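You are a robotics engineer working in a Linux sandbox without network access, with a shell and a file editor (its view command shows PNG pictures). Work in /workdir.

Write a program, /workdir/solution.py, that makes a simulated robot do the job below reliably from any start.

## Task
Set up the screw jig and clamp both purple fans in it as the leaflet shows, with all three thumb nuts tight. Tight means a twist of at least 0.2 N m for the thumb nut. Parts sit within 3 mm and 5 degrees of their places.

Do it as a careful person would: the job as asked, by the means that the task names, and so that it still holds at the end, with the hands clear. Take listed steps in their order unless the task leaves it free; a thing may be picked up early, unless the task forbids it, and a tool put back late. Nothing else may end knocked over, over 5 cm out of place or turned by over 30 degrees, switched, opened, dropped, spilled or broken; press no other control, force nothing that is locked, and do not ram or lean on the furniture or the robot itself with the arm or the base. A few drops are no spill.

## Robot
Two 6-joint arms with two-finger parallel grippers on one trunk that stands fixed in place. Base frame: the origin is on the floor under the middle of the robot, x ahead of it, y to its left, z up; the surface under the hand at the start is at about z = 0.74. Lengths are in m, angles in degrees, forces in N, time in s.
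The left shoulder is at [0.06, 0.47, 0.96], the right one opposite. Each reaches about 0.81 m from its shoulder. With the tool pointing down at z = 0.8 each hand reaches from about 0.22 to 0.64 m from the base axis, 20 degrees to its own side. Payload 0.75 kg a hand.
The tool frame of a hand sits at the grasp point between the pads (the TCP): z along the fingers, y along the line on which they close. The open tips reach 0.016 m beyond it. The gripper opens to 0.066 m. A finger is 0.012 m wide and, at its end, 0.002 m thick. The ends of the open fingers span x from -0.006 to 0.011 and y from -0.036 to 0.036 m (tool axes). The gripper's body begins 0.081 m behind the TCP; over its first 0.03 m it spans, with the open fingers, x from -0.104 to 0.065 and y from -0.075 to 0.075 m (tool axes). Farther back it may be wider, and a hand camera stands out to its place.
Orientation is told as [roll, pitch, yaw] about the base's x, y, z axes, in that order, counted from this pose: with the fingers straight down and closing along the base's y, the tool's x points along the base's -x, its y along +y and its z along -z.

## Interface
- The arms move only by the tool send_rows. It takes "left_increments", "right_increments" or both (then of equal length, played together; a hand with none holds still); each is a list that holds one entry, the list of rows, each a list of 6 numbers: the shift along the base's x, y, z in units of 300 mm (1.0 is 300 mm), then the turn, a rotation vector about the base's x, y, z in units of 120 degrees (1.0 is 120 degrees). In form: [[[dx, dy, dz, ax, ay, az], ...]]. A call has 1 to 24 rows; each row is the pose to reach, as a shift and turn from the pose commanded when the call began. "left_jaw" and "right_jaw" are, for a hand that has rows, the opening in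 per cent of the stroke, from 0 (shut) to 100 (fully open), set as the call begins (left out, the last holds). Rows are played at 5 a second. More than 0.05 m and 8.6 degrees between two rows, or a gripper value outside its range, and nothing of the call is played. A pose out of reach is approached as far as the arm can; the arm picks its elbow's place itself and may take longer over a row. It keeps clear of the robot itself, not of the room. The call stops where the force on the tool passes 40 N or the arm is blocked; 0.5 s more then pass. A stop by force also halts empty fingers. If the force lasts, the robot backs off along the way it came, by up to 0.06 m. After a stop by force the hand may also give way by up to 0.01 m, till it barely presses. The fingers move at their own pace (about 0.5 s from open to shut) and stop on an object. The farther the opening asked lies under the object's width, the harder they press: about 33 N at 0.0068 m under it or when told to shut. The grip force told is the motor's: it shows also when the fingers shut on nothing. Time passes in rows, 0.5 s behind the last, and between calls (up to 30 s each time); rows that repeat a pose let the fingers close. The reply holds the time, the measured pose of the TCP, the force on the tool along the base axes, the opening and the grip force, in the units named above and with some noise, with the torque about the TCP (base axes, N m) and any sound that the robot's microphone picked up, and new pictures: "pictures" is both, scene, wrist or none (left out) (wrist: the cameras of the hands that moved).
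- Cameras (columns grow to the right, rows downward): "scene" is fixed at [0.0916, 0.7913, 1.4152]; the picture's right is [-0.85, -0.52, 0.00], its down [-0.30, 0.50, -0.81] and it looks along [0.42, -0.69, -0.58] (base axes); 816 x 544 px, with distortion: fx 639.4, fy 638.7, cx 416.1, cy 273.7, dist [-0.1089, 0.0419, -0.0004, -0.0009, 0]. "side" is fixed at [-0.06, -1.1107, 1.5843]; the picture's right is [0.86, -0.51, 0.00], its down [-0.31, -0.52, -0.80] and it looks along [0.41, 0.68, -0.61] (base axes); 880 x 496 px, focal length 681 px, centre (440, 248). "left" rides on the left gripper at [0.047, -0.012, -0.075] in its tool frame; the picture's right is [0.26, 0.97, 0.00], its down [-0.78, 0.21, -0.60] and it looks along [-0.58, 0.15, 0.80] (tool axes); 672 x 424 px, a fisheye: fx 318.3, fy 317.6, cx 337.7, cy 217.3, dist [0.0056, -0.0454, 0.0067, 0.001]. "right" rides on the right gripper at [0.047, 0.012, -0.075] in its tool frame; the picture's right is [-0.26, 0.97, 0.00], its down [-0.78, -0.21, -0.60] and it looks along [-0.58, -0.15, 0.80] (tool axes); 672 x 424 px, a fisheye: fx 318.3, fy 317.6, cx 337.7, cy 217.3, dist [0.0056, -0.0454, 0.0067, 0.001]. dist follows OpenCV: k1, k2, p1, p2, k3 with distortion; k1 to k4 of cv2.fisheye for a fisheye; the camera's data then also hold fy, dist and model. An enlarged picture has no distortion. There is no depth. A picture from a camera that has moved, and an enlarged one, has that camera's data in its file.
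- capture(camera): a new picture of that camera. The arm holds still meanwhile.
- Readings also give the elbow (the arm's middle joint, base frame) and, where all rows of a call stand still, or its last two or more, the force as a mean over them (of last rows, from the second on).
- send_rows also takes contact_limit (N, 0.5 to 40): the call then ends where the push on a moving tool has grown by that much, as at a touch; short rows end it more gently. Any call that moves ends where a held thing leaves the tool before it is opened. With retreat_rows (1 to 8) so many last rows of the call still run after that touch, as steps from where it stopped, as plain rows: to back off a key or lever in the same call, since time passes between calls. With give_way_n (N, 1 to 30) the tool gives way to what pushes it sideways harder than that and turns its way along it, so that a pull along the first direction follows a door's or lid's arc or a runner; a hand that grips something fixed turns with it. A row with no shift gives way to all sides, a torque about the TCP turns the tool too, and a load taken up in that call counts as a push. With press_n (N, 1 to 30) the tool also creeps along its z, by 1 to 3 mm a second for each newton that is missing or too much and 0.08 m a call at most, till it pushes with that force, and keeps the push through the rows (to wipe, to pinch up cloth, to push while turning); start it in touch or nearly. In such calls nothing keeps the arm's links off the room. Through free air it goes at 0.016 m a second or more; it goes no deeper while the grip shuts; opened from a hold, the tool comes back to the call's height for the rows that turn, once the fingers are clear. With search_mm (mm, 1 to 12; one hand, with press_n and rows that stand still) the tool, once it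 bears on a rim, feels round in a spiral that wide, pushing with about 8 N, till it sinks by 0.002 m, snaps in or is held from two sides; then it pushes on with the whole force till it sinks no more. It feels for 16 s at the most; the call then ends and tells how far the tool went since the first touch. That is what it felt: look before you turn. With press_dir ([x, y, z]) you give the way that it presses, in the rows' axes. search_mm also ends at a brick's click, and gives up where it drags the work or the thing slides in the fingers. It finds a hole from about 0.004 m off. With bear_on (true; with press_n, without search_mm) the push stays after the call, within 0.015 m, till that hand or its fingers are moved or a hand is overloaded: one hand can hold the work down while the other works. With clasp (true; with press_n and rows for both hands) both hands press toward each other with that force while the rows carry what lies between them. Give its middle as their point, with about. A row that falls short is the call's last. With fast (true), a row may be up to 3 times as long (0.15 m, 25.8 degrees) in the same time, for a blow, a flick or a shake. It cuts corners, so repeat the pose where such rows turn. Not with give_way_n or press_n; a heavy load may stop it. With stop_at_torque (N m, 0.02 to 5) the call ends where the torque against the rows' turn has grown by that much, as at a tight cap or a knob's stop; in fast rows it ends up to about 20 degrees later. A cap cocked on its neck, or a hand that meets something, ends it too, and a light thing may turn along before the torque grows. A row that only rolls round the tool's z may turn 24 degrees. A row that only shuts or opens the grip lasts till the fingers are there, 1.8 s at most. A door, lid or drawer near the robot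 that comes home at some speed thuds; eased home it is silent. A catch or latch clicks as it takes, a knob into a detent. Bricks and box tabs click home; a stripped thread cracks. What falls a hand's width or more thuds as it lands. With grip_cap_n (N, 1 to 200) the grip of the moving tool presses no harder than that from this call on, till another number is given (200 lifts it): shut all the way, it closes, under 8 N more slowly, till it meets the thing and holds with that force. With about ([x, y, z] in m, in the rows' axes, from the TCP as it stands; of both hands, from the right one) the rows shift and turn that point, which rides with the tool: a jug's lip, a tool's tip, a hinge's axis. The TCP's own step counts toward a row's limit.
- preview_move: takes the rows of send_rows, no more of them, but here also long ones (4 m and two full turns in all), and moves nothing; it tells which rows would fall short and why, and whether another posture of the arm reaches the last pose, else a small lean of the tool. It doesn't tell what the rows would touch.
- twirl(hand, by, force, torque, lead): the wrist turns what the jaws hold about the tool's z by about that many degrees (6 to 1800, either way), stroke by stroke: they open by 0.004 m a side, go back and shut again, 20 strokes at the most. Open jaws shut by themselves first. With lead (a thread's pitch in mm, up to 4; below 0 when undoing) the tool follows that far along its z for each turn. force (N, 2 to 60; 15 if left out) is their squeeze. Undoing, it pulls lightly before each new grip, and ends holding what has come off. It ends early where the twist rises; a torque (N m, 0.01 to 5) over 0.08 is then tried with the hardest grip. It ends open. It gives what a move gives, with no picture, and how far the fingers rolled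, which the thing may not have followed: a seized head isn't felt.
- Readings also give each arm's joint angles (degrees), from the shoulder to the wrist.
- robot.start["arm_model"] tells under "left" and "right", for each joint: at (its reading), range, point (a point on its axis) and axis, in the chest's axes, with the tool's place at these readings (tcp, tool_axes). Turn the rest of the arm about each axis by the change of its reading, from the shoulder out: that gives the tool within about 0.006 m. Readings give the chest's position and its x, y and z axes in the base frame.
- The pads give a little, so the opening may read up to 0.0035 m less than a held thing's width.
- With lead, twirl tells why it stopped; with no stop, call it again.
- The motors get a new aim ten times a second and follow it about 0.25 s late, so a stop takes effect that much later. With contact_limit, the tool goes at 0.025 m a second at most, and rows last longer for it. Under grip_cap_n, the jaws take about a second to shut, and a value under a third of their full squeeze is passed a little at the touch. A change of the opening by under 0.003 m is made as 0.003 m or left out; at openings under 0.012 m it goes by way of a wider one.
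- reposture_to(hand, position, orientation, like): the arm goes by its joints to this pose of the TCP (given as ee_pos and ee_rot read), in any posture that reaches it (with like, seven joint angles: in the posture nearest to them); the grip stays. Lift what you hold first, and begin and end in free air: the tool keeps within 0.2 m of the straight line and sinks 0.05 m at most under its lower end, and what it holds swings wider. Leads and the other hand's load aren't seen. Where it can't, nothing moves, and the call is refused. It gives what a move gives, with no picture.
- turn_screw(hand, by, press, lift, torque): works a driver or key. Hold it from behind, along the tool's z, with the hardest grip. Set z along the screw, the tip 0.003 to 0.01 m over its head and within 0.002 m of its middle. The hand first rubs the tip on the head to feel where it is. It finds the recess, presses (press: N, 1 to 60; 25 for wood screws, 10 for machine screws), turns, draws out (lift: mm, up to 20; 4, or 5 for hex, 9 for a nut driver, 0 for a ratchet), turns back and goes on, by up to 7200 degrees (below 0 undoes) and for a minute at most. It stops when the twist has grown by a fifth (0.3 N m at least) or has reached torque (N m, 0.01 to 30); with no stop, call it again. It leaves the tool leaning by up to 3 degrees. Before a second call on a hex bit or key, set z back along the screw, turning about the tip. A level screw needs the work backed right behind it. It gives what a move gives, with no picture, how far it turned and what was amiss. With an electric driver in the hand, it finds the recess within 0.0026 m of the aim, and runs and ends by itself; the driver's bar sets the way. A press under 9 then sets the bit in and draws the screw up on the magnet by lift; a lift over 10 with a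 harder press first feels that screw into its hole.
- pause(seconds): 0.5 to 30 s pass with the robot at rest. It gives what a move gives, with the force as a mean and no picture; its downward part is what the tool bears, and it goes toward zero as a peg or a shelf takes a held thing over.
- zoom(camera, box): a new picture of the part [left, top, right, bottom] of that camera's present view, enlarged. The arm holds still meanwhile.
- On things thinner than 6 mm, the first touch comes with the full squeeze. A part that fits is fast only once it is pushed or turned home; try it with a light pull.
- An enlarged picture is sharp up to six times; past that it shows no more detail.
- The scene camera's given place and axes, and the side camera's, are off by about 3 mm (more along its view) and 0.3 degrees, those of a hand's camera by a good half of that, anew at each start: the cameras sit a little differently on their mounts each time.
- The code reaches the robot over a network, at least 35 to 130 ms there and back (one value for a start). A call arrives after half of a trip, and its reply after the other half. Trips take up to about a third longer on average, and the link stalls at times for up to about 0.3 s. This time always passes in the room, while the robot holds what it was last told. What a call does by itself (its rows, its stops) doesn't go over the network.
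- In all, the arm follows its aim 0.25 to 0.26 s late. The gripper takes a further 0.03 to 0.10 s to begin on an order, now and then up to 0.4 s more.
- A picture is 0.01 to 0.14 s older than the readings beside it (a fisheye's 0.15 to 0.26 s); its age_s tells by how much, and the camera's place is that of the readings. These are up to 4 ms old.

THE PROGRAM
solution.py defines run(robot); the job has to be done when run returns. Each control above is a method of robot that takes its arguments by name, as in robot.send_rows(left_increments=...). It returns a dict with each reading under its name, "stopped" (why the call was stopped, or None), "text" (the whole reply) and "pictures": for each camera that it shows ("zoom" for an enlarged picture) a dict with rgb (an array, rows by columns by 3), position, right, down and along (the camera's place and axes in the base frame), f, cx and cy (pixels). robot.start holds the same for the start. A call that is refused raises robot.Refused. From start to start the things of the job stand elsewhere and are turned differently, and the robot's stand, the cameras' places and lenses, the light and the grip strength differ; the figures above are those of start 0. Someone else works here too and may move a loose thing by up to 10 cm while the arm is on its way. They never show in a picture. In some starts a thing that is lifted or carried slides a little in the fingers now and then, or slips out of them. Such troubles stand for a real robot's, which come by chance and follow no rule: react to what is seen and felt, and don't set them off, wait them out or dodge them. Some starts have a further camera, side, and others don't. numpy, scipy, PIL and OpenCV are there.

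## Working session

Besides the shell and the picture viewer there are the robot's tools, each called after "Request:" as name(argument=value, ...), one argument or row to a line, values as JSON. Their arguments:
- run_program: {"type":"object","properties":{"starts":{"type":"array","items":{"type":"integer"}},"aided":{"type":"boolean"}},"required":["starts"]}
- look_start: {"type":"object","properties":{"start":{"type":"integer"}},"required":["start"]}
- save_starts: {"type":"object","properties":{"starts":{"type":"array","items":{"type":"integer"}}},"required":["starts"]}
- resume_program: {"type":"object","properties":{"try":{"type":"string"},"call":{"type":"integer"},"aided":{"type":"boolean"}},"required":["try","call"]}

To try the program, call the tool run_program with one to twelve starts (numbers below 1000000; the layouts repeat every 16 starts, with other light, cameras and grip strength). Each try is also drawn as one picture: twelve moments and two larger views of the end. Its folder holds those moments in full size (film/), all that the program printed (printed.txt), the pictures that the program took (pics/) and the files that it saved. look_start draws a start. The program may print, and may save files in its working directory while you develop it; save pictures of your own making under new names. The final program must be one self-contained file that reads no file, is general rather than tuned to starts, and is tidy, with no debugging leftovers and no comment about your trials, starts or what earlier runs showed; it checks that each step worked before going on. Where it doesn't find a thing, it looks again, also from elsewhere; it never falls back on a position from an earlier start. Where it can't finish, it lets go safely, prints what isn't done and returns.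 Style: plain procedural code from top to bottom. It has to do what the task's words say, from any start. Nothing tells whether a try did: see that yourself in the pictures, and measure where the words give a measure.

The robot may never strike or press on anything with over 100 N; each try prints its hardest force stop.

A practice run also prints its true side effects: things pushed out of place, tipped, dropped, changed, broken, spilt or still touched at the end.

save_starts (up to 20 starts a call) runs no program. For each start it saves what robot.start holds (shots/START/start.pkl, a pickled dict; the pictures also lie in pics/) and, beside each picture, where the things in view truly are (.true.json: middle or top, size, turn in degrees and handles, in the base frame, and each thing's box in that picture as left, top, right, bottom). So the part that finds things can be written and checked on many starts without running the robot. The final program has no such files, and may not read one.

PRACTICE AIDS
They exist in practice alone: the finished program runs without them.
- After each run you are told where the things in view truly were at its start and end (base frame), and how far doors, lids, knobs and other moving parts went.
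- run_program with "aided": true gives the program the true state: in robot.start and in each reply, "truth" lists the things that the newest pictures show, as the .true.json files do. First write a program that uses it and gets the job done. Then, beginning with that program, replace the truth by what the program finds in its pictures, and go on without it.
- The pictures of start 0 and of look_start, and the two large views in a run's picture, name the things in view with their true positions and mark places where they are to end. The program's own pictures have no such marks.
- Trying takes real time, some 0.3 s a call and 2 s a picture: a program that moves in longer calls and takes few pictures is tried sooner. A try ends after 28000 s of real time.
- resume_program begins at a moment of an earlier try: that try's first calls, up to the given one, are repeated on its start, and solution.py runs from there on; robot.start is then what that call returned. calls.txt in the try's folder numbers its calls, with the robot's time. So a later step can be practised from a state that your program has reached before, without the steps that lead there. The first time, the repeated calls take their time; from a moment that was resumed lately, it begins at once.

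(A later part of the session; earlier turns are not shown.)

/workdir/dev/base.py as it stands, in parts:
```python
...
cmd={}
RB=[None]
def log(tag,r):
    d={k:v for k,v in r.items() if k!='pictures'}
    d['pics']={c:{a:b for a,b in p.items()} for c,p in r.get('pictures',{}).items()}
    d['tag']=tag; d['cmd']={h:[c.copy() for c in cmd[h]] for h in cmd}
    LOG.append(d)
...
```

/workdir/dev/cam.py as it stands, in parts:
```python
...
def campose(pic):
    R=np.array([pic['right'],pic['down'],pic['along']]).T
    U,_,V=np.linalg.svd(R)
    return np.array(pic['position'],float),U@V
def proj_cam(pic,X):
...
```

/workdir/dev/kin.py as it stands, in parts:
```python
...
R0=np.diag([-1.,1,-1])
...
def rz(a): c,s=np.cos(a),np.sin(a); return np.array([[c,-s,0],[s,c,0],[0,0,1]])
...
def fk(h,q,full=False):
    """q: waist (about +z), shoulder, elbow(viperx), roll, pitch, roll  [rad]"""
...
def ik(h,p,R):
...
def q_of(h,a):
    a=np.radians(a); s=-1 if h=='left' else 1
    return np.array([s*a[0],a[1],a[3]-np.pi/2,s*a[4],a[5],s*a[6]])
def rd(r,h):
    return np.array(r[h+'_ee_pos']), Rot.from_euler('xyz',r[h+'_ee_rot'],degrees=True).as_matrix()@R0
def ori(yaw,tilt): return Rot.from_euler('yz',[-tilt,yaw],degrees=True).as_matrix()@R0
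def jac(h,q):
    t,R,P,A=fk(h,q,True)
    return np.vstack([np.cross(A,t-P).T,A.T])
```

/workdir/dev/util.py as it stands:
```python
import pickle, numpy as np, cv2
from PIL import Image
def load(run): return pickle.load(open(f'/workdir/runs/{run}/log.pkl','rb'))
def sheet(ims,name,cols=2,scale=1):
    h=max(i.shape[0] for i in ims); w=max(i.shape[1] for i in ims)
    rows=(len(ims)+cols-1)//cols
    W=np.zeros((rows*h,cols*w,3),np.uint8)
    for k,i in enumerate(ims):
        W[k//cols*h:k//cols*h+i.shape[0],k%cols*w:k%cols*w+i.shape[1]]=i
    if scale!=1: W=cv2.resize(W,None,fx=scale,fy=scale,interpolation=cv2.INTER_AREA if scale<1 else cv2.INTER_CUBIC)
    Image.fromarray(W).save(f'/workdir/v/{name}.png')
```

```bash
cd /workdir
cat > dev/vis0.py <<'EOF'
from scipy import ndimage
def T(R=None,p=(0,0,0)):
    M=np.eye(4)
    if R is not None: M[:3,:3]=R
    M[:3,3]=p
    return M
def inv(M): return T(M[:3,:3].T,-M[:3,:3].T@M[:3,3])
def app(M,X): return np.asarray(X,float)@M[:3,:3].T+M[:3,3]
def expm(d): return T(Rot.from_rotvec(d[3:]).as_matrix(),d[:3])
def logm(M): return np.r_[M[:3,3],Rot.from_matrix(M[:3,:3]).as_rotvec()]
def camT(pic): p,R=campose(pic); return T(R,p)
def seg(a,b,step,kind):
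    a,b=np.array(a,float),np.array(b,float); n=max(2,int(np.linalg.norm(b-a)/step))
    s=(np.arange(n)+0.5)/n
    return np.c_[a+s[:,None]*(b-a),np.tile((b-a)/np.linalg.norm(b-a),(n,1)),np.full(n,kind)]
def ring(c,r,n,kind):
    a=(np.arange(n)+0.5)*2*np.pi/n; z=np.zeros(n)
    return np.c_[c[0]+r*np.cos(a),c[1]+r*np.sin(a),c[2]+z,-np.sin(a),np.cos(a),z,z+kind]
def flanks(c,r,z0,z1,eye,n):
    d=eye[:2]-c[:2]; D=np.linalg.norm(d); a=np.arctan2(d[1],d[0]); b=np.arccos(min(1,r/D)); out=[]
    for s in (1,-1):
        x,y=c[0]+r*np.cos(a+s*b),c[1]+r*np.sin(a+s*b)
        out.append(seg([x,y,z0],[x,y,z1],(z1-z0)/n*0.999,0)*[1,1,1,s,s,s,1])
    return np.vstack(out)
PG=dict(W=145,D=125,h1=24.8,h2=99.2,hy=92.2,hr=6.4,cx=62,cy=55,cr=45.5,ox=0.5,lw=18,ly0=-87.5,sx=118,sy=-61.5,d1=38,d2=86,tx=75,ty=-96.5,my=55,ry=69,sr=4,dr=3,rr=2,sh=59,mh=67,rh=50,dh=13)
def plate_edges(eye,g=PG):
    E=[]; W,D=g['W'],g['D']; eye=eye*1000
    cs=[(-W,-D,0),(W,-D,0),(W,D,0),(-W,D,0)]
    for i in range(4): 
        a,b=np.array(cs[i]),np.array(cs[(i+1)%4]); E.append(seg(a,b,np.linalg.norm(b-a)/50.5,0))
    for s in (1,-1):
        for x in (g['h1'],g['h2']): E.append(ring((s*x,g['hy'],0),g['hr'],16,0))
        c=s*g['cx']+g['ox']
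        E.append(ring((c,g['cy'],0),g['cr'],60,1))
        for t in (1,-1): E.append(seg((c+t*g['lw'],g['ly0']+2,0),(c+t*g['lw'],10,0),(8-g['ly0'])/22.5,1))
        E.append(seg((c-g['lw']+2,g['ly0'],0),(c+g['lw']-2,g['ly0'],0),(2*g['lw']-4)/8.5,1))
        E.append(flanks(np.array([s*g['sx'],g['sy']]),g['sr'],3,38,eye,10))
        for x,y in ((g['d1'],g['sy']),(g['d2'],g['sy']),(g['tx'],g['ty'])): E.append(flanks(np.array([s*x,y]),g['dr'],2,10,eye,3))
    E.append(flanks(np.array([0,g['my']]),g['sr'],3,46,eye,12)); E.append(flanks(np.array([0,g['ry']]),g['rr'],3,46,eye,12))
    E=np.vstack(E); E[:,:3]/=1000
    return E
def prep(pic):
    if 'img' in pic: return
    pic['img']=pic['rgb'].astype(np.float32)
    g=pic['img'].mean(2)
    pic['noise']=float(np.median(np.abs(cv2.Laplacian(g,cv2.CV_32F))[g>20]))/0.67/4.47+0.3
def edge_maps(pic,blur):
    prep(pic); key=('maps',blur)
    if key in pic: return pic[key]
    if 'resp' not in pic:
        im=cv2.GaussianBlur(pic['img'],(0,0),1.0)
        gx=cv2.Sobel(im,cv2.CV_32F,1,0)/8; gy=cv2.Sobel(im,cv2.CV_32F,0,1)/8
        a,b,c=(gx*gx).mean(2),(gx*gy).mean(2),(gy*gy).mean(2)
        mag=np.sqrt(np.hypot(a-c,2*b)); th=0.5*np.arctan2(2*b,a-c)
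        g=im.mean(2); xx=cv2.Sobel(g,cv2.CV_32F,2,0)/4; yy=cv2.Sobel(g,cv2.CV_32F,0,2)/4; xy=cv2.Sobel(g,cv2.CV_32F,1,1)/4
        lam=np.maximum((xx+yy)/2+np.hypot((xx-yy)/2,xy)-0.6*mag,0); ph=0.5*np.arctan2(2*xy,xx-yy)
        pic['resp']=[m*m/(m*m+k*k)*np.maximum(np.cos(2*(t-o*np.pi/8)),0)**2 for m,t,k in ((mag,th,4+pic['noise']),(lam,ph,2+pic['noise'])) for o in range(8)]
    out=[]
    for r in pic['resp']:
        r=r.astype(np.float32)
        if blur>1:
            k=2*int(blur*0.7)+1; r=cv2.GaussianBlur(cv2.dilate(r,np.ones((k,k),np.uint8)),(0,0),blur*0.6)
        out.append(r-0.7*cv2.blur(r,(int(6*blur)+15,)*2))
    pic[key]=np.array(out); return pic[key]
def project_edges(pic,M,E,B):
    """M object->camera, B (6,k) basis of twists in the object frame."""
    X=E[:,:3]; Xc=app(M,X); uv=proj_cam(pic,Xc)
    t=proj_cam(pic,app(M,X+1e-4*E[:,3:6]))-uv; tl=np.linalg.norm(t,axis=1); t/=tl[:,None]+1e-12
    J=np.stack([(proj_cam(pic,app(M,X+1e-4*(b[:3]+np.cross(b[3:],X))))-uv)/1e-4 for b in B.T],-1)
    H,W=pic['rgb'].shape[:2]
    ok=(uv[:,0]>3)&(uv[:,0]<W-4)&(uv[:,1]>3)&(uv[:,1]<H-4)&(Xc[:,2]>0.45*np.linalg.norm(Xc,axis=1))
    return uv,np.c_[-t[:,1],t[:,0]],J,ok
def coarse(pic,M,edges,B,rng,n=1500):
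    z=np.zeros(B.shape[1]); C=np.eye(len(z)); M0=M
    for it in range(9):
        M=M0@expm(B@z); E=edges(inv(M)[:3,3])
        uv,nn,J,ok=project_edges(pic,M,E,B)
        if ok.sum()<8: return M,0
        idx=np.flatnonzero(ok); idx=idx[::len(idx)//300+1]
        uv,nn,J,E=uv[idx],nn[idx],J[idx],E[idx]
        spread=np.sqrt(np.median(np.einsum('ia,iak,kl,ibl,ib->i',nn,J,C,J,nn)))
        blur=1 if spread<2.5 else 3 if spread<7 else 7
        maps=edge_maps(pic,blur); H,W=maps.shape[1:]
        o=np.round(np.arctan2(nn[:,1],nn[:,0])/(np.pi/8)).astype(int)%8+8*E[:,6].astype(int)
        D=rng.standard_normal((n,len(z)))@np.linalg.cholesky(C).T; D[0]=0
        u=np.clip(np.rint(uv[:,0]+D@J[:,0].T).astype(int),0,W-1); v=np.clip(np.rint(uv[:,1]+D@J[:,1].T).astype(int),0,H-1)
        sc=maps[o,v,u].mean(1)-0.002*((z+D)**2).sum(1)
        best=np.argsort(-sc)[:n//50]; d=D[best]-D[best[0]]
        z=z+D[best[:3]].mean(0) if it>3 else z+D[best[0]]; C=d.T@d/len(d)*0.8+C*0.05
    return M0@expm(B@z),sc.max()
def measure(pic,uv,nn,kind,reach):
    prep(pic); L=int(2*reach)+8
    s=np.arange(-L,L+1)*0.5; prof=0
    for k in (-1,0,1):
        P=(uv[:,None]+s[None,:,None]*nn[:,None]+k*np.c_[nn[:,1],-nn[:,0]][:,None]).astype(np.float32)
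        prof=prof+cv2.remap(pic['img'],P[...,0],P[...,1],cv2.INTER_LINEAR,borderMode=cv2.BORDER_REPLICATE)/3
    g=np.sqrt((ndimage.gaussian_filter1d(prof,1.4,1,order=1)**2).mean(2))*2
    lum=prof.mean(2)
    r=ndimage.gaussian_filter1d(lum,2.0,1,order=2)*6-np.abs(ndimage.gaussian_filter1d(lum,2.0,1,order=1))*1.0
    g=np.where(kind[:,None]==1,r,g)
    peak=np.zeros(g.shape,bool); peak[:,6:-6]=(g[:,6:-6]>=g[:,5:-7])&(g[:,6:-6]>g[:,7:-5])&(g[:,6:-6]>0.8*pic['noise']+0.7)
    sc=np.where(peak,np.sqrt(np.maximum(g,0))*np.exp(-0.5*(s/reach)**2*2),0)
    j=np.clip(sc.argmax(1),1,2*L-1); i=np.arange(len(j))
    a,b,c=g[i,j-1],g[i,j],g[i,j+1]
    return s[j]+0.25*(a-c)/np.minimum(a-2*b+c,-1e-6),np.where(sc.max(1)>0,b*b/(b*b+(3*pic['noise']+2)**2),0)
def refine(pics,M,edges,B,M0=None,reaches=(5,4,3,2,2,2)):
    M0=M if M0 is None else M0; z=np.linalg.lstsq(B,logm(inv(M0)@M),rcond=None)[0]
    for reach in reaches:
        M=M0@expm(B@z); E=edges(inv(M)[:3,3]); A=[];y=[];w=[];meas=[]
        for pic in pics:
            uv,nn,J,ok=project_edges(pic,M,E,B)
            if ok.sum()==0: meas.append(None); continue
            d,c=measure(pic,uv[ok],nn[ok],E[ok,6],reach)
            A.append(np.einsum('ia,iak->ik',nn[ok],J[ok])); y.append(d); w.append(c); meas.append((np.flatnonzero(ok),uv[ok],nn[ok],d,c))
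        A=np.vstack(A); y=np.concatenate(y); w=np.concatenate(w); dz=np.zeros(len(z))
        for sc in (reach/2,reach/3,reach/4,reach/4):
            ww=w/(1+((y-A@dz)/sc)**2)**2/1.0
            Hs=A.T@(A*ww[:,None])+np.eye(len(z)); dz=np.linalg.solve(Hs,A.T@(ww*y)-z)
        z=z+dz
    res=y-A@dz; good=(np.abs(res)<0.8)&(w>0.1)
    return M0@expm(B@z),dict(share=good.mean(),n=good.sum(),rms=np.sqrt((res[good]**2).mean()),cov=B@np.linalg.inv(Hs)@B.T,meas=meas)
def twist_basis(F,sp,sr):
    """twists about the origin and axes of frame F (given in the object frame)"""
    R,p=F[:3,:3],F[:3,3]; B=np.zeros((6,6)); B[:3,:3]=R*sp; B[3:,3:]=R*np.radians(sr); B[:3,3:]=np.cross(p,B[3:,3:].T).T
    return B
def draw(pic,M,E,im=None,k=1):
    im=cv2.resize(pic['rgb'],None,fx=k,fy=k,interpolation=cv2.INTER_CUBIC) if im is None else im
    uv,nn,J,ok=project_edges(pic,M,E,np.eye(6)[:,:1])
    for (u,v) in (uv[ok]+0.5)*k-0.5: cv2.circle(im,(int(u*16),int(v*16)),8,(255,0,0),-1,cv2.LINE_AA,4)
    return im
EOF
cat > dev/m2.py <<'EOF'
import sys,time; sys.path.insert(0,'dev')
from util import *
for f in ('kin','cam','vis0'): exec(open(f'dev/{f}.py').read())
np.set_printoptions(precision=1,suppress=True,linewidth=200)
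rng=np.random.default_rng(0)
out=[]
for run in ('004_start0','004_start16'):
  L=load(run); PL=T(rz(-np.pi/2),[0.495,0,0.756]); ims=[]
  for d in L:
    for h,pic in d['pics'].items():
        if h not in ('left','right'): continue
        t0=time.time()
        C=camT(pic); M0=inv(C)@PL; p,R=rd(d,h)
        B=twist_basis(inv(PL)@T(None,p-0.1*R[:,2]),np.array([.007,.007,.007]),np.array([3,3,2.]))
        best=None
        for k in range(3):
            M,sc=coarse(pic,M0,plate_edges,B,rng)
            M,info=refine([pic],M,plate_edges,B,M0)
            if best is None or info['n']>best[1]['n']: best=M,info
        M,info=best
        Ct=PL@inv(M); D=Ct@inv(C)
        print(h,d['tag'][0],p*1000,'dp',(app(D,p)-p)*1000,'dr',Rot.from_matrix(D[:3,:3]).as_rotvec(degrees=True),info['n'],'%.2f %.2f %.1f'%(info['share'],info['rms'],time.time()-t0))
        out.append((run,h,{k:v for k,v in d.items() if k!='pics'},C,Ct,info['n'],info['share']))
        ims.append(draw(pic,M,plate_edges(inv(M)[:3,3])))
        for k in list(pic):
            if k=='resp' or isinstance(k,tuple): del pic[k]
  sheet(ims[2:6],'a')
pickle.dump(out,open('dev/m2.pkl','wb'))
EOF
python3 dev/m2.py > v/m2.txt; head -50 v/m2.txt
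```

```text
right start [ 338.7 -245.5 1070.5] dp [ 3.7  0.7 -6. ] dr [-0.1 -2.4  0.7] 340 0.56 0.18 0.6
left start [ 278.2   82.7 1053.2] dp [ 3.5 -5.4 -5.7] dr [ 1.1 -4.7 -3.3] 442 0.72 0.35 0.5
left view [418.6  50.1 902.5] dp [ 1.4 -5.4 -6.7] dr [ 2.1 -4.8 -3.6] 394 0.67 0.33 0.6
left jig [419.9  44.6 896.1] dp [ 2.1 -6.2 -7.1] dr [ 2.  -4.7 -3.9] 403 0.69 0.34 0.5
left jig [419.3  56.9 887.7] dp [ 2.7 -6.6 -7. ] dr [ 1.9 -4.7 -4.1] 385 0.65 0.34 0.5
left view [495.9  82.9 858.2] dp [ 0.8 -8.3 -4.7] dr [ 3.  -4.8 -5.1] 333 0.67 0.34 0.5
left view [516.3   4.  886.8] dp [ -3.2 -11.7  -2.9] dr [ 3.  -5.5 -4.4] 234 0.75 0.34 0.4
left jig [509.8   4.5 874.8] dp [ -2.7 -11.4  -2.9] dr [ 2.9 -5.4 -4.6] 263 0.76 0.34 0.4
left jig [515.9   8.5 875.5] dp [ -2.7 -11.6  -3.2] dr [ 2.9 -5.5 -4.7] 252 0.75 0.34 0.4
left view [556.6  31.9 872.3] dp [ -4.7 -14.4  -2.6] dr [ 3.5 -5.3 -4.7] 162 0.82 0.28 0.4
left view [448.7 100.  901.5] dp [ 1.4 -4.8 -6.4] dr [ 2.7 -4.5 -4.5] 322 0.60 0.28 0.5
left view [447.6 102.  901.5] dp [ 3.8 -7.7 -6.1] dr [ 2.3 -4.4 -4.4] 430 0.70 0.30 0.4
left view [449.1 102.1 947. ] dp [ 2.7 -9.6 -6.6] dr [ 2.3 -4.5 -3.7] 455 0.79 0.31 0.5
left view [ 399.9   51.6 1003.7] dp [ 2.7 -7.  -6.7] dr [ 1.9 -4.7 -2.7] 481 0.81 0.34 0.5
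left jig [ 403.6   50.3 1001.9] dp [ 2.  -5.7 -7.3] dr [ 2.2 -4.6 -2.3] 485 0.82 0.33 0.5
left jig [ 394.6   43.9 1000.6] dp [ 3.3 -5.9 -8.3] dr [ 1.9 -4.7 -2.4] 475 0.80 0.31 0.5
left view [447.9 120.  932.9] dp [ 1.4 -4.9 -4.5] dr [ 2.7 -3.6 -4. ] 244 0.71 0.29 0.4
left view [ 401.6   51.4 1001.9] dp [ 0.8 -5.3 -6.2] dr [ 1.7 -4.8 -2.7] 471 0.80 0.33 0.5
left view [346.6 151.7 910.1] dp [ 4.7 -5.7 -6. ] dr [ 1.9 -4.4 -5.4] 484 0.79 0.31 0.5
left jig [352.1 150.6 913.5] dp [ 5.6 -5.5 -5.3] dr [ 1.9 -4.5 -5.3] 482 0.79 0.33 0.4
left jig [344.  152.9 915.9] dp [ 5.  -5.3 -6.1] dr [ 1.9 -4.4 -5.4] 492 0.80 0.33 0.4
left view [297.8 204.9 898.3] dp [ 3.8 -7.8 -4.3] dr [ 1.8 -4.6 -6.2] 503 0.82 0.29 0.4
left view [513.3 223.3 953.3] dp [ 4.6 -5.  -5.6] dr [ 3.5 -4.  -4. ] 471 0.77 0.35 0.5
left view [478.8  54.3 902.7] dp [ -1.8 -10.4  -0.6] dr [ 2.8 -4.7 -4.9] 265 0.72 0.36 0.4
left view [477.2  51.9 900.6] dp [-0.3 -8.5 -8.7] dr [ 2.9 -5.4 -3.9] 337 0.76 0.32 0.4
right view [420.2 -56.2 895.4] dp [-2.1  4.6 -2.8] dr [-0.1 -3.   1.1] 393 0.66 0.33 0.5
right jig [412.7 -52.9 890.8] dp [-2.1  4.6 -2.7] dr [ 0.  -2.9  1. ] 390 0.65 0.32 0.5
right jig [425.3 -50.9 891.8] dp [-2.2  4.6 -2.8] dr [-0.2 -3.   1. ] 371 0.63 0.30 0.5
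right view [491.8 -84.5 857.6] dp [-2.1  5.7 -0.9] dr [-0.3 -2.8  1.5] 330 0.66 0.32 0.5
right view [519.7  -2.5 884.6] dp [-4.9  6.3  0.2] dr [-0.5 -2.3  1.3] 246 0.79 0.30 0.4
right jig [526.7   2.1 890.8] dp [-4.4  7.1  1.3] dr [-0.2 -2.6  1.3] 214 0.85 0.30 0.4
right jig [523.6  -4.3 881.5] dp [-4.3  7.6  1.3] dr [-0.3 -2.6  1.2] 246 0.83 0.32 0.4
right view [556.5 -34.6 870.3] dp [-5.1  8.1  1.6] dr [-0.4 -2.6  1.5] 203 0.91 0.27 0.4
right view [ 448.  -102.1  896.7] dp [-1.5  4.3 -2.9] dr [-0.4 -3.   1.2] 318 0.59 0.31 0.5
right view [ 447.8 -101.8  898.8] dp [-1.   3.9 -2.4] dr [-0.3 -2.7  1.1] 439 0.72 0.30 0.4
right view [ 448.2 -101.4  940.1] dp [-0.5  4.2 -1.8] dr [-0.4 -2.6  0.7] 456 0.79 0.30 0.5
right view [400.6 -51.7 998.3] dp [-2.2  4.1 -2.3] dr [ 0.1 -2.9  0.4] 485 0.81 0.31 0.4
right jig [404.1 -51.2 988.2] dp [-2.5  5.  -2.3] dr [ 0.3 -3.   0.7] 476 0.79 0.30 0.4
right jig [407.2 -61.7 990.6] dp [-4.1  4.9 -3.6] dr [ 0.2 -2.5  0.4] 447 0.74 0.30 0.5
right view [ 448.6 -121.1  932.3] dp [-0.6  4.5 -1.8] dr [-0.5 -2.8  1. ] 246 0.73 0.32 0.4
right view [401.6 -50.8 998.3] dp [-2.5  4.2 -2.4] dr [ 0.1 -2.9  0.4] 471 0.78 0.32 0.5
right view [ 348.1 -151.8  910.5] dp [-0.   5.  -3.6] dr [ 0.  -2.9  1.6] 467 0.76 0.32 0.5
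right jig [ 349.5 -149.7  917.7] dp [-0.5  4.3 -4.1] dr [-0.  -3.   1.5] 468 0.76 0.32 0.5
right jig [ 351.1 -154.8  916. ] dp [-0.8  4.5 -3.8] dr [-0.1 -2.8  1.6] 468 0.76 0.33 0.5
right view [ 299.6 -202.6  896.1] dp [ 0.1  6.8 -1.6] dr [ 0.2 -2.6  2. ] 500 0.82 0.32 0.6
right view [ 518.6 -219.8  950.7] dp [-0.7  3.  -2.1] dr [-1.1 -2.6  0.8] 397 0.65 0.33 0.5
right view [477.9 -54.6 897.7] dp [-5.4  7.3  0.7] dr [ 0.  -3.2  1.8] 283 0.75 0.35 0.4
right view [477.2 -51.9 897.7] dp [-2.8  4.  -2.9] dr [-0.5 -2.8  1. ] 350 0.78 0.31 0.4
right start [ 339.1 -245.5 1086. ] dp [ 3.6  3.1 -4.5] dr [ 0.  -2.3  0.5] 340 0.56 0.21 0.4
left start [ 347.2   69.5 1029.9] dp [ 0.9 -8.5 -2.5] dr [ 1.6 -4.6 -3. ] 457 0.75 0.30 0.5
```

```bash
cd /workdir; cat > dev/m3.py <<'EOF'
import sys,time; sys.path.insert(0,'dev')
from util import *
for f in ('kin','cam','vis0'): exec(open(f'dev/{f}.py').read())
np.set_printoptions(precision=1,suppress=True,linewidth=200)
out=pickle.load(open('dev/m2.pkl','rb'))
for run,h,d,C,Ct,n,share in out:
    if run!='004_start0' and h=='right': continue
    if d['tag'][0]=='jig' and run!='004_start0': continue
    p,R=rd(d,h); D=Ct@inv(C); Tt=D@T(R,p)
    q=ik(h,p,R); qt=ik(h,Tt[:3,3],Tt[:3,:3])
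    dr=Rot.from_matrix(D[:3,:3]).as_rotvec(degrees=True)
    if h=='left' or d['tag'][0]!='jig': print(run[9:],h[0],np.degrees(q).round(),'dq',np.degrees(qt-q) if qt is not None else None,'arm frame',rz(q[0]).T@(Tt[:3,3]-p)*1000,rz(q[0]).T@dr)
EOF
python3 dev/m3.py
```

```text
0 r [39.  0. -2. -0. 93. 39.] dq [ 0.6 -0.6  1.9 -1.6 -3.1 -0.1] arm frame [ 3.3 -1.8 -6. ] [-1.6 -1.8  0.7]
0 l [-61.  18. -23.   0.  96. -61.] dq [-2.   0.2  0.9  4.7 -2.5  1.6] arm frame [ 6.4  0.4 -5.7] [ 4.6 -1.4 -3.3]
0 l [-49.  46. -41.  -0.  86.  -4.] dq [-2.1  0.   1.4  5.1 -2.9  0.9] arm frame [ 4.9 -2.5 -6.7] [ 5.  -1.6 -3.6]
0 l [-49.  46. -41.  -1.  85.  -4.] dq [-2.   0.4  0.7  4.9 -2.6  1.4] arm frame [ 6.1 -2.4 -7.1] [ 4.9 -1.6 -3.9]
0 l [-49.  46. -40.   0.  86.  -2.] dq [-2.   0.5  0.5  4.9 -2.6  1.4] arm frame [ 6.7 -2.3 -7. ] [ 4.8 -1.6 -4.1]
0 l [-41.  41. -22.  -2.  54.   5.] dq [-2.   0.6  0.1  5.4 -2.4  1.3] arm frame [ 6.  -5.8 -4.7] [ 5.4 -1.7 -5.1]
0 l [-46.  44. -29.  -1.  41.   0.] dq [-2.   0.8 -0.1  5.8 -2.3  0.9] arm frame [  6.1 -10.5  -2.9] [ 6.  -1.7 -4.4]
0 l [-46.  45. -29.   1.  42.  -1.] dq [-2.   0.8 -0.1  5.6 -2.3  1.1] arm frame [ 6.4 -9.8 -2.9] [ 5.9 -1.7 -4.6]
0 l [-45.  45. -29.  -1.  42.  -1.] dq [-2.   0.8 -0.1  5.6 -2.3  1.2] arm frame [  6.3 -10.1  -3.2] [ 5.9 -1.8 -4.7]
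0 l [-41.  44. -22.  -3.  26.   3.] dq [-2.   1.  -0.5  6.5 -2.1  0.3] arm frame [  5.9 -14.   -2.6] [ 6.1 -1.7 -4.7]
0 l [-44.  41. -32.  -0.  81. -43.] dq [-2.1  0.1  1.1  5.2 -2.6  1.4] arm frame [ 4.4 -2.5 -6.4] [ 5.1 -1.4 -4.5]
0 l [-43.  41. -33.  -1.  83.  47.] dq [-2.1  0.9 -0.3  4.8 -2.1  1.5] arm frame [ 8.  -3.  -6.1] [ 4.7 -1.6 -4.4]
0 l [-43.  41. -42.  -0.  92.  91.] dq [-2.3  0.8 -0.1  4.8 -2.4  1.3] arm frame [ 8.5 -5.2 -6.6] [ 4.7 -1.7 -3.7]
0 l [-51.  42. -55.  -1. 102.  -6.] dq [-2.   0.1  1.2  5.  -2.8  1.5] arm frame [ 7.2 -2.4 -6.7] [ 4.9 -1.5 -2.7]
0 l [-50.  43. -55.  -2. 102.  -5.] dq [-2.  -0.1  1.6  5.1 -2.7  1.3] arm frame [ 5.6 -2.2 -7.3] [ 5.  -1.3 -2.3]
0 l [-51.  43. -55.  -1. 102.  -6.] dq [-1.9  0.1  1.6  4.9 -3.   1.4] arm frame [ 6.7 -1.1 -8.3] [ 4.9 -1.4 -2.4]
0 l [-42.  38. -33.   0.  88. -87.] dq [-2.   0.4  0.3  4.5 -1.6  1.6] arm frame [ 4.4 -2.7 -4.5] [ 4.4 -0.9 -4. ]
0 l [-51.  43. -55.  -0. 102. -51.] dq [-2.1 -1.1  3.4  4.9 -4.   1.4] arm frame [ 4.6 -2.8 -6.2] [ 4.8 -1.7 -2.7]
0 l [-48.  20.   2.  -1.  70.  -2.] dq [-2.2  0.8  0.1  5.  -2.4  1.2] arm frame [ 7.4 -0.4 -6. ] [ 4.5 -1.6 -5.4]
0 l [-48.  19.   2.   1.  69.  -0.] dq [-2.   0.7  0.2  5.1 -2.5  1.3] arm frame [ 7.8  0.4 -5.3] [ 4.6 -1.6 -5.3]
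0 l [-48.  19.   2.  -1.  72.  -3.] dq [-2.2  0.7  0.2  5.  -2.4  1.3] arm frame [ 7.2  0.2 -6.1] [ 4.6 -1.5 -5.4]
0 l [-48.   0.  33.   0.  43.  -3.] dq [-2.3  1.1  0.1  5.6 -2.8  0.6] arm frame [ 8.4 -2.4 -4.3] [ 4.6 -1.8 -6.2]
0 l [-28.  35. -31.  -1.  87.  52.] dq [-2.2  0.   1.1  5.1 -3.   1.4] arm frame [ 6.4 -2.2 -5.6] [ 5.  -1.9 -4. ]
0 l [-50.  38. -24.  18.  58. -47.] dq [-2.1  0.3  1.   5.7 -2.4  0.6] arm frame [ 6.9 -8.1 -0.6] [ 5.4 -0.9 -4.9]
0 l [-40.  39. -26. -19.  59.  48.] dq [-2.2  0.7 -0.1  5.3 -2.7  1.2] arm frame [ 5.2 -6.7 -8.7] [ 5.6 -2.3 -3.9]
0 r [ 49.  45. -38.   0.  84.   4.] dq [ 1.3 -1.1  2.6 -2.4 -3.4  0.6] arm frame [ 2.1  4.6 -2.8] [-2.3 -1.9  1.1]
0 r [ 41.  40. -20.   2.  53.  -5.] dq [ 1.2 -0.6  1.7 -2.5 -2.9  0.6] arm frame [ 2.1  5.7 -0.9] [-2.1 -1.9  1.5]
0 r [ 46.  45. -30.  -0.  41.   1.] dq [ 1.2 -0.4  1.3 -2.6 -2.1  0.8] arm frame [1.1 7.9 0.2] [-2.  -1.3  1.3]
0 r [ 41.  44. -21.   3.  25.  -4.] dq [ 1.2 -0.3  1.2 -3.  -2.5  1.1] arm frame [1.5 9.5 1.6] [-2.  -1.7  1.5]
0 r [ 43.  41. -31.  -0.  81.  43.] dq [ 1.3 -1.   2.4 -2.4 -3.3  0.6] arm frame [ 1.9  4.1 -2.9] [-2.3 -1.9  1.2]
0 r [ 43.  41. -32.   0.  82. -46.] dq [ 1.2 -0.9  2.2 -2.1 -3.   0.5] arm frame [ 2.   3.5 -2.4] [-2.1 -1.8  1.1]
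0 r [ 43.  41. -40.   0.  91. -92.] dq [ 1.1 -0.9  1.9 -2.1 -2.6  0.6] arm frame [ 2.5  3.4 -1.8] [-2.1 -1.6  0.7]
0 r [ 51.  42. -53.   0. 101.   6.] dq [ 1.3 -2.   4.2 -2.2 -4.   0.6] arm frame [ 1.8  4.3 -2.3] [-2.2 -1.9  0.4]
0 r [ 42.  38. -33.  -1.  88.  87.] dq [ 1.3 -0.8  1.8 -2.3 -2.7  0.5] arm frame [ 2.5  3.8 -1.8] [-2.3 -1.7  1. ]
0 r [ 51.  43. -54.  -0. 101.  51.] dq [ 1.3 -2.1  4.3 -2.3 -4.1  0.6] arm frame [ 1.7  4.6 -2.4] [-2.2 -1.9  0.4]
0 r [48. 20.  2.  0. 70.  3.] dq [ 1.4 -0.3  1.2 -2.3 -2.9  0.8] arm frame [ 3.6  3.4 -3.6] [-2.1 -2.   1.6]
0 r [49.  1. 33. -1. 42.  4.] dq [ 1.6  0.2  0.5 -2.7 -2.5  1.2] arm frame [ 5.2  4.4 -1.6] [-1.8 -1.8  2. ]
0 r [ 28.  36. -33.   1.  88. -51.] dq [ 1.2 -1.3  2.7 -2.2 -3.1  0.6] arm frame [ 0.8  3.  -2.1] [-2.2 -1.8  0.8]
0 r [ 50.  39. -24. -19.  58.  48.] dq [ 1.6 -1.   2.7 -3.5 -3.3  2. ] arm frame [2.2 8.8 0.7] [-2.4 -2.1  1.8]
0 r [ 40.  39. -25.  19.  58. -48.] dq [ 1.2 -0.8  2.  -1.9 -3.1 -0.2] arm frame [ 0.4  4.8 -2.9] [-2.1 -1.8  1. ]
16 l [-54.  29. -36.  -0.  98. -54.] dq [-2.4  0.6 -0.4  4.8 -1.5  1.1] arm frame [ 7.5 -4.2 -2.5] [ 4.7 -1.4 -3. ]
16 l [-49.  45. -39.  -0.  85.  -5.] dq [-2.3  0.1  0.6  4.9 -2.2  1. ] arm frame [ 5.4 -5.6 -3.6] [ 4.8 -1.6 -3.8]
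16 l [-41.  41. -22.  -2.  54.   5.] dq [-2.3 -0.1  0.8  5.3 -2.3  0.9] arm frame [ 3.7 -8.9 -1.6] [ 5.3 -1.7 -4.9]
16 l [-46.  44. -29.   0.  41.  -0.] dq [-2.2 -0.1  0.9  5.6 -2.4  0.8] arm frame [  3.2 -13.4  -0.2] [ 5.8 -1.6 -4.5]
16 l [-41.  43. -21.  -3.  26.   3.] dq [-2.3 -0.   0.9  6.7 -2.5 -0.4] arm frame [  2.  -17.1  -0.1] [ 5.9 -1.7 -4.6]
16 l [-43.  41. -32.  -0.  81. -43.] dq [-2.4  0.1  0.5  5.  -2.   1. ] arm frame [ 4.9 -5.2 -2.6] [ 4.9 -1.4 -4.2]
16 l [-43.  41. -33.  -1.  83.  46.] dq [-2.3 -0.1  0.7  4.9 -2.2  1.1] arm frame [ 4.9 -5.2 -2.6] [ 4.8 -1.6 -4.2]
16 l [-43.  41. -42.  -1.  93.  92.] dq [-2.3 -0.1  0.8  4.8 -2.2  1.2] arm frame [ 5.2 -5.2 -2.9] [ 4.7 -1.6 -3.5]
16 l [-51.  43. -55.  -1. 102.  -5.] dq [-2.4  0.   0.7  4.9 -2.3  1. ] arm frame [ 6.3 -6.  -3.5] [ 4.8 -1.6 -2.5]
16 l [-42.  38. -34.   0.  88. -87.] dq [-2.1  0.9 -1.3  4.5 -0.5  1.4] arm frame [ 6.4 -3.7 -0.9] [ 4.4 -0.9 -3.8]
16 l [-51.  43. -55.  -0. 102. -51.] dq [-2.3  0.   0.7  4.9 -2.1  1.2] arm frame [ 5.9 -5.5 -3.2] [ 4.8 -1.5 -2.5]
16 l [-48.  20.   2.  -0.  71.  -3.] dq [-2.5  0.3  0.1  4.9 -2.   0.8] arm frame [ 6.3 -3.3 -2.8] [ 4.5 -1.6 -5.2]
16 l [-48.   0.  33.   0.  43.  -3.] dq [-2.9  0.4  0.1  5.6 -2.1 -0. ] arm frame [ 6.4 -5.8 -0.7] [ 4.5 -1.7 -6. ]
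16 l [-28.  36. -34.  -1.  88.  52.] dq [-2.3 -0.7  1.7  5.  -2.7  1.2] arm frame [ 3.3 -3.7 -2.2] [ 4.9 -1.7 -3.8]
16 l [-50.  38. -24.  19.  58. -47.] dq [-2.7 -0.1  1.   6.  -2.1 -0.1] arm frame [  6.4 -13.    2.4] [ 5.5 -1.1 -4.9]
16 l [-40.  39. -26. -19.  59.  47.] dq [-2.3 -0.3  1.1  5.1 -2.8  1.2] arm frame [ 1.2 -8.  -5.7] [ 5.5 -2.2 -3.9]
```

```bash
cd /workdir; cat > dev/m4.py <<'EOF'
import sys,time; sys.path.insert(0,'dev')
from util import *
for f in ('kin','cam','vis0'): exec(open(f'dev/{f}.py').read())
np.set_printoptions(precision=2,suppress=True,linewidth=200)
L=load('004_start0')
for h in ('left','right'):
    Ms=[inv(T(*rd(d,h)[::-1]))@camT(d['pics'][h]) for d in L if h in d['pics']]
    print(h,np.mean(Ms,0).round(5).tolist(),np.std([m[:3,3] for m in Ms],0)*1000)
h='left'; prev=None
for d in L:
    if d['tag'][1]!=h: continue
    qc=ik(h,*d['cmd'][h]); q=ik(h,*rd(d,h)); qj=q_of(h,d[h+'_joint angles'])
    tau=jac(h,q).T@np.r_[d[h+'_ft_force'],d[h+'_wrist_torque']]
    if prev is not None: print(d['tag'][0][:3],'dc',np.degrees(qc-prev).round(1),'e',np.degrees(q-qc),'tau',tau[:3], np.degrees(q-qj)[1:3])
    prev=qc
EOF
python3 dev/m4.py
```

```text
left [[0.25545, -0.77601, -0.57668, 0.0473], [0.96682, 0.20519, 0.15216, -0.01331], [0.00025, -0.59641, 0.80268, -0.07574], [0.0, 0.0, 0.0, 1.0]] [0.46 0.32 0.17]
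right [[-0.25645, -0.77587, -0.57642, 0.04764], [0.96656, -0.20599, -0.15276, 0.01305], [-0.00021, -0.59631, 0.80275, -0.07462], [0.0, 0.0, 0.0, 1.0]] [0.41 0.33 0.22]
jig dc [ 0.   1.1 -1.1  1.8 -0.8 -0.3] e [ 0.07  0.23 -0.67 -0.7   1.36  0.61] tau [0.21 0.67 2.16] [-0.06 -0.03]
jig dc [ 0.6 -1.3  1.2 -3.7  1.8  0.5] e [-0.08  1.65 -1.93 -0.38  1.48  0.15] tau [-0.52 -0.32 -0.87] [ 0.06 -0.08]
jig dc [-1.   0.9 -0.7  1.7 -2.5 -0.5] e [ 0.33  0.66 -1.16 -0.82  1.89  0.57] tau [0.45 0.93 2.25] [-0.02 -0.05]
jig dc [-0.3 -1.3  1.3 -0.7  1.4  2.3] e [ 0.28  1.87 -0.54 -0.51  0.39  0.19] tau [-0.2  -0.4  -2.23] [-0.08  0.02]
jig dc [ 1.5  1.1 -0.6 -0.  -1.3 -0. ] e [-0.    0.78 -0.08 -0.56  0.94  0.3 ] tau [-0.2   0.34  0.3 ] [-0.05  0.15]
jig dc [-0.9 -1.5  0.2  2.   1.8 -0.2] e [ 0.31  2.23 -0.41 -0.91  0.78  0.36] tau [-0.06  1.54  0.54] [-0.06 -0.03]
jig dc [-1.   1.  -0.5 -2.9  0.1 -0.3] e [ 0.24  1.15  0.17 -0.38  0.77  0.37] tau [-0.45 -0.05 -1.09] [-0.05  0.06]
jig dc [ 1.1 -0.6  1.1  1.8 -0.5 -0.4] e [-0.13  1.81 -0.87 -0.67  1.15  0.59] tau [-0.52 -0.53 -1.64] [-0.04  0.05]
vie dc [  8.1  -6.   17.4  -1.7 -31.8   8.1] e [ 0.12  2.36 -0.61 -0.59  1.3   0.69] tau [-0.17 -0.46 -2.51] [-0.12  0.06]
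vie dc [ -4.6   6.1  -8.5   2.3 -12.7  -5.8] e [ 0.25 -0.42  0.95 -1.18  0.66  1.26] tau [0.25 0.04 1.86] [0.03 0.03]
jig dc [-0.7  0.8  0.5  1.1 -1.2  1.2] e [ 0.32 -0.33  0.4  -1.33  0.62  1.  ] tau [ 0.43 -0.42  0.51] [-0.01  0.03]
jig dc [ 0.1 -1.8  0.5  0.3  2.7 -1.3] e [ 0.22  1.49 -0.18 -1.21  0.72  1.22] tau [-0.08  0.08 -0.67] [ 0.03 -0.04]
jig dc [ 0.2 -0.2 -0.6 -0.6 -0.2 -0.8] e [ 0.09  1.6   0.53 -0.92  0.57  1.18] tau [ 0.32  0.13 -0.36] [-0.03  0.04]
jig dc [-0.1  1.5  0.5  1.  -2.7  0.8] e [ 0.17  0.09  0.03 -1.16  0.92  0.94] tau [ 0.52 -0.23 -0.05] [-0.03  0.02]
jig dc [ 1.4 -0.5 -0.6 -3.8  2.1  1.7] e [-0.2   0.63  0.66 -0.53  0.34  0.56] tau [-0.88  0.56  0.91] [-0.11  0.1 ]
jig dc [-0.1  1.1  0.2  0.9  0.4 -2.8] e [-0.01 -0.43  0.35 -0.88  0.54  0.82] tau [ 0.27 -0.79 -0.08] [-0.06  0.  ]
jig dc [ 0.  -2.   0.5 -0.3 -1.6  0.4] e [-0.01  1.53 -0.12 -0.82  1.    0.66] tau [0.38 0.78 0.32] [-0.07  0.03]
jig dc [-0.3  0.3 -1.3 -0.6 -0.5  0.4] e [ 0.17  1.27  0.28 -0.73  1.41  0.5 ] tau [0.32 1.52 1.65] [ 0.05 -0.06]
vie dc [  4.2  -2.4   8.8  -0.1 -14.3   3.3] e [ 0.1   2.48 -0.52 -1.24  1.17  1.36] tau [ 0.1   0.28 -1.66] [-0.07  0.11]
vie dc [ -2.3  -0.6 -10.6   1.4  56.1 -45.3] e [-0.02 -0.11 -0.1  -0.21  0.42  0.41] tau [-0.31  0.88  2.43] [-0.01 -0.03]
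vie dc [ 0.  0.  0.  0.  0. 90.] e [ 0.23  0.3  -0.82 -0.67  1.82  0.42] tau [0.2  0.14 0.76] [-0.01  0.05]
vie dc [ 0.  -1.2 -7.5  0.   8.7 45. ] e [ 0.23  1.59 -2.26 -0.35  2.78 -0.07] tau [-0.14  1.46  2.36] [ 0.03 -0.11]
vie dc [ -7.5   2.6 -14.3   0.   11.7 -97.5] e [ 0.29  0.14 -0.98 -0.54  1.09  0.38] tau [-0.22  1.42  2.48] [-0.01 -0.06]
jig dc [-0.8  0.3 -0.4  0.9  0.6 -0.3] e [ 0.29  0.1  -0.87 -0.5   1.24  0.17] tau [0.   1.54 2.61] [-0.13  0.29]
jig dc [ 1.5 -0.   1.3 -1.5 -0.4 -0.9] e [ 0.12  0.38 -0.61 -0.45  1.01  0.54] tau [-0.09 -0.91 -1.3 ] [ 0.04 -0.06]
jig dc [ 0.3 -0.9 -1.7 -1.1 -1.1  2.3] e [ 0.17  1.22 -0.73 -0.63  1.53  0.02] tau [ 0.1  -0.58 -0.55] [-0.14  0.17]
jig dc [-0.6 -0.3  0.4  1.4  1.6 -1.2] e [ 0.35  1.53 -1.09 -0.61  1.17  0.22] tau [0.4 0.6 0.6] [-0.01  0.06]
jig dc [-0.2  1.7  1.1 -0.2 -0.9 -0.4] e [ 0.41 -0.18 -0.52 -0.44  0.92  0.51] tau [-0.1  -1.18 -1.14] [-0.02 -0.12]
jig dc [-1.  -1.5 -1.3 -0.2 -0.5  0.8] e [ 0.38  1.35 -0.64 -0.49  1.38  0.03] tau [0.02 1.12 1.63] [-0.01 -0.07]
jig dc [1.7 1.4 1.5 1.8 1.1 1.4] e [ 0.31 -0.01  0.72 -0.55  0.41  0.29] tau [0.02 0.85 1.82] [0.   0.02]
jig dc [-0.6 -0.7 -2.1 -1.1 -1.5 -3.1] e [ 0.36  0.79 -1.11 -0.46  1.86  0.21] tau [0.41 1.12 1.76] [ 0.15 -0.25]
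vie dc [  8.7  -6.3  22.2   0.  -13.5 -79.4] e [-0.33  2.27 -0.68  0.45  0.99  0.24] tau [ 0.06 -0.11 -2.2 ] [ 0.07 -0.11]
vie dc [ -9.1   6.3 -20.9   0.   14.6  35.9] e [ 0.24  0.57 -1.43 -0.03  1.13 -0.07] tau [-0.54  1.43  2.39] [-0.08  0.1 ]
vie dc [  3.2 -24.   55.9   0.  -31.9  48.2] e [ 0.15  1.53 -0.31 -0.75  1.15  0.5 ] tau [ 0.05  0.01 -1.92] [ 0.02 -0.13]
jig dc [ 0.   0.7 -0.6  1.1  0.1 -1.4] e [ 0.15  0.74  0.4  -0.88  0.7   0.8 ] tau [-0.31  1.07  0.49] [-0.09 -0.04]
jig dc [ 0.9 -0.9  0.   0.3 -1.6  2.3] e [ 0.03  1.39  0.29 -0.65  1.2   0.26] tau [0.16 1.42 0.73] [ 0.04 -0.05]
jig dc [-1.6 -0.  -0.2 -0.   1.1  1. ] e [ 0.56  1.24  0.61 -0.62  0.25  0.57] tau [0.08 1.25 0.37] [-0.12  0.08]
jig dc [ 0.9  0.7  0.9 -2.1  0.  -0.1] e [ 0.1   0.57 -0.36 -0.21  0.77  0.62] tau [-0.2   0.03 -1.26] [ 0.03 -0.02]
jig dc [-0.8  0.7  0.7  0.2  1.  -2.2] e [ 0.53 -0.19 -0.11 -0.43  0.45  0.74] tau [-0.04 -0.05 -0.89] [-0.02  0.04]
jig dc [ 0.4 -1.2 -2.2  0.5  1.3 -0.4] e [ 0.16  0.97  0.83 -0.56  0.63  0.67] tau [-0.18  1.37  0.88] [-0.03 -0.05]
jig dc [ 0.7 -0.1  0.6  1.6 -3.8  0.1] e [ 0.29  1.13  0.17 -0.95  1.08  0.83] tau [-0.3   0.56 -0.67] [-0.02 -0.03]
jig dc [ 0.5 -0.4  1.9 -1.2  3.2  1.3] e [ 0.21  0.91  0.07 -0.44  0.62  0.3 ] tau [-0.29  0.16 -1.77] [-0.07 -0.  ]
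vie dc [ -2.1 -17.7  30.3   1.1 -29.3  -2.7] e [ 0.74  0.21 -0.23 -1.33  1.87  1.59] tau [ 0.22 -0.04 -1.56] [-0.08  0.  ]
vie dc [ 20.4  35.8 -66.1  -1.5  45.2  56.4] e [ 0.31 -1.11  1.3  -0.88  0.76  0.36] tau [-0.38  0.81  2.25] [-0.02  0.09]
vie dc [-21.8   3.4   7.3  18.9 -28.8 -99.3] e [ 0.31 -0.83  0.82 -0.53  0.26  0.74] tau [0.54 0.88 2.45] [-0.04  0.06]
vie dc [ 10.6   0.    0.  -37.7   0.   95.7] e [ 0.15  0.06 -0.39 -0.34  1.59  0.04] tau [-0.97  0.45  1.64] [-0.06  0.06]
awa dc [ 62.6 -68.4  54.5  18.9  32.1 -25. ] e [ 0.16  0.42 -0.5  -0.97  1.37  0.45] tau [-0.09  0.52  0.77] [-0.08 -0.1 ]
awa dc [0. 0. 0. 0. 0. 0.] e [ 0.64  0.37 -0.59 -0.93  1.59  0.62] tau [0.01 0.48 0.53] [-0.02  0.02]
```

```bash
cd /workdir; cat > dev/e4.py <<'EOF'
def move2(tg,tag,hold=0,**kw):
    a={}
    for h,(p,R) in tg.items():
        dp=p-cmd[h][0]; dr=Rot.from_matrix(R@cmd[h][1].T).as_rotvec(degrees=True)
        a[h+'_increments']=[[list(dp/0.3)+list(dr/120)]*(1+hold)]
        cmd[h]=[p,R]
    r=RB[0].send_rows(**a,**kw); log((tag,'both'),r)
    if r['stopped']: print(r['text'])
def job(robot):
    Q={}
    for h,p,yaw,tilt in (('left',[0.5,0.15,0.92],-40,25),('right',[0.40,-0.35,0.9],20,0)):
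        R=ori(yaw,tilt); e=Rot.from_matrix(R@R0.T).as_euler('xyz',degrees=True)
        r=robot.reposture_to(hand=h,position=p,orientation=list(e)); cmd[h]=[np.array(p),R]; log(('rep',h),r); print(r['text'])
        Q[h]=ik(h,np.array(p),R)
    tri=lambda k,n:(abs((k+3*n)%(4*n)-2*n)-n)
    for k in range(1,100):
        dq=np.radians(np.array([0.1,0.2,0.2,0.2,0.2,0.2])*[tri(k,8),tri(k,12),-tri(k,11),tri(k,7),tri(k,9),tri(k,6)])
        move2({h:fk(h,Q[h]+dq) for h in Q},'tri')
    for k in range(3): log(('pause','both'),robot.pause(seconds=2))
    rng=np.random.default_rng(0)
    for k in range(60):
        dq=np.radians(rng.uniform(-1,1,6)*[0.8,1.6,1.8,1.5,1.5,1.5])
        move2({h:fk(h,Q[h]+dq) for h in Q},'rnd')
        if k%4==0: move2({h:fk(h,Q[h]+dq) for h in Q},'same')
EOF
cat dev/kin.py dev/cam.py dev/base.py dev/e4.py > solution.py
```

```text
(no output)
```

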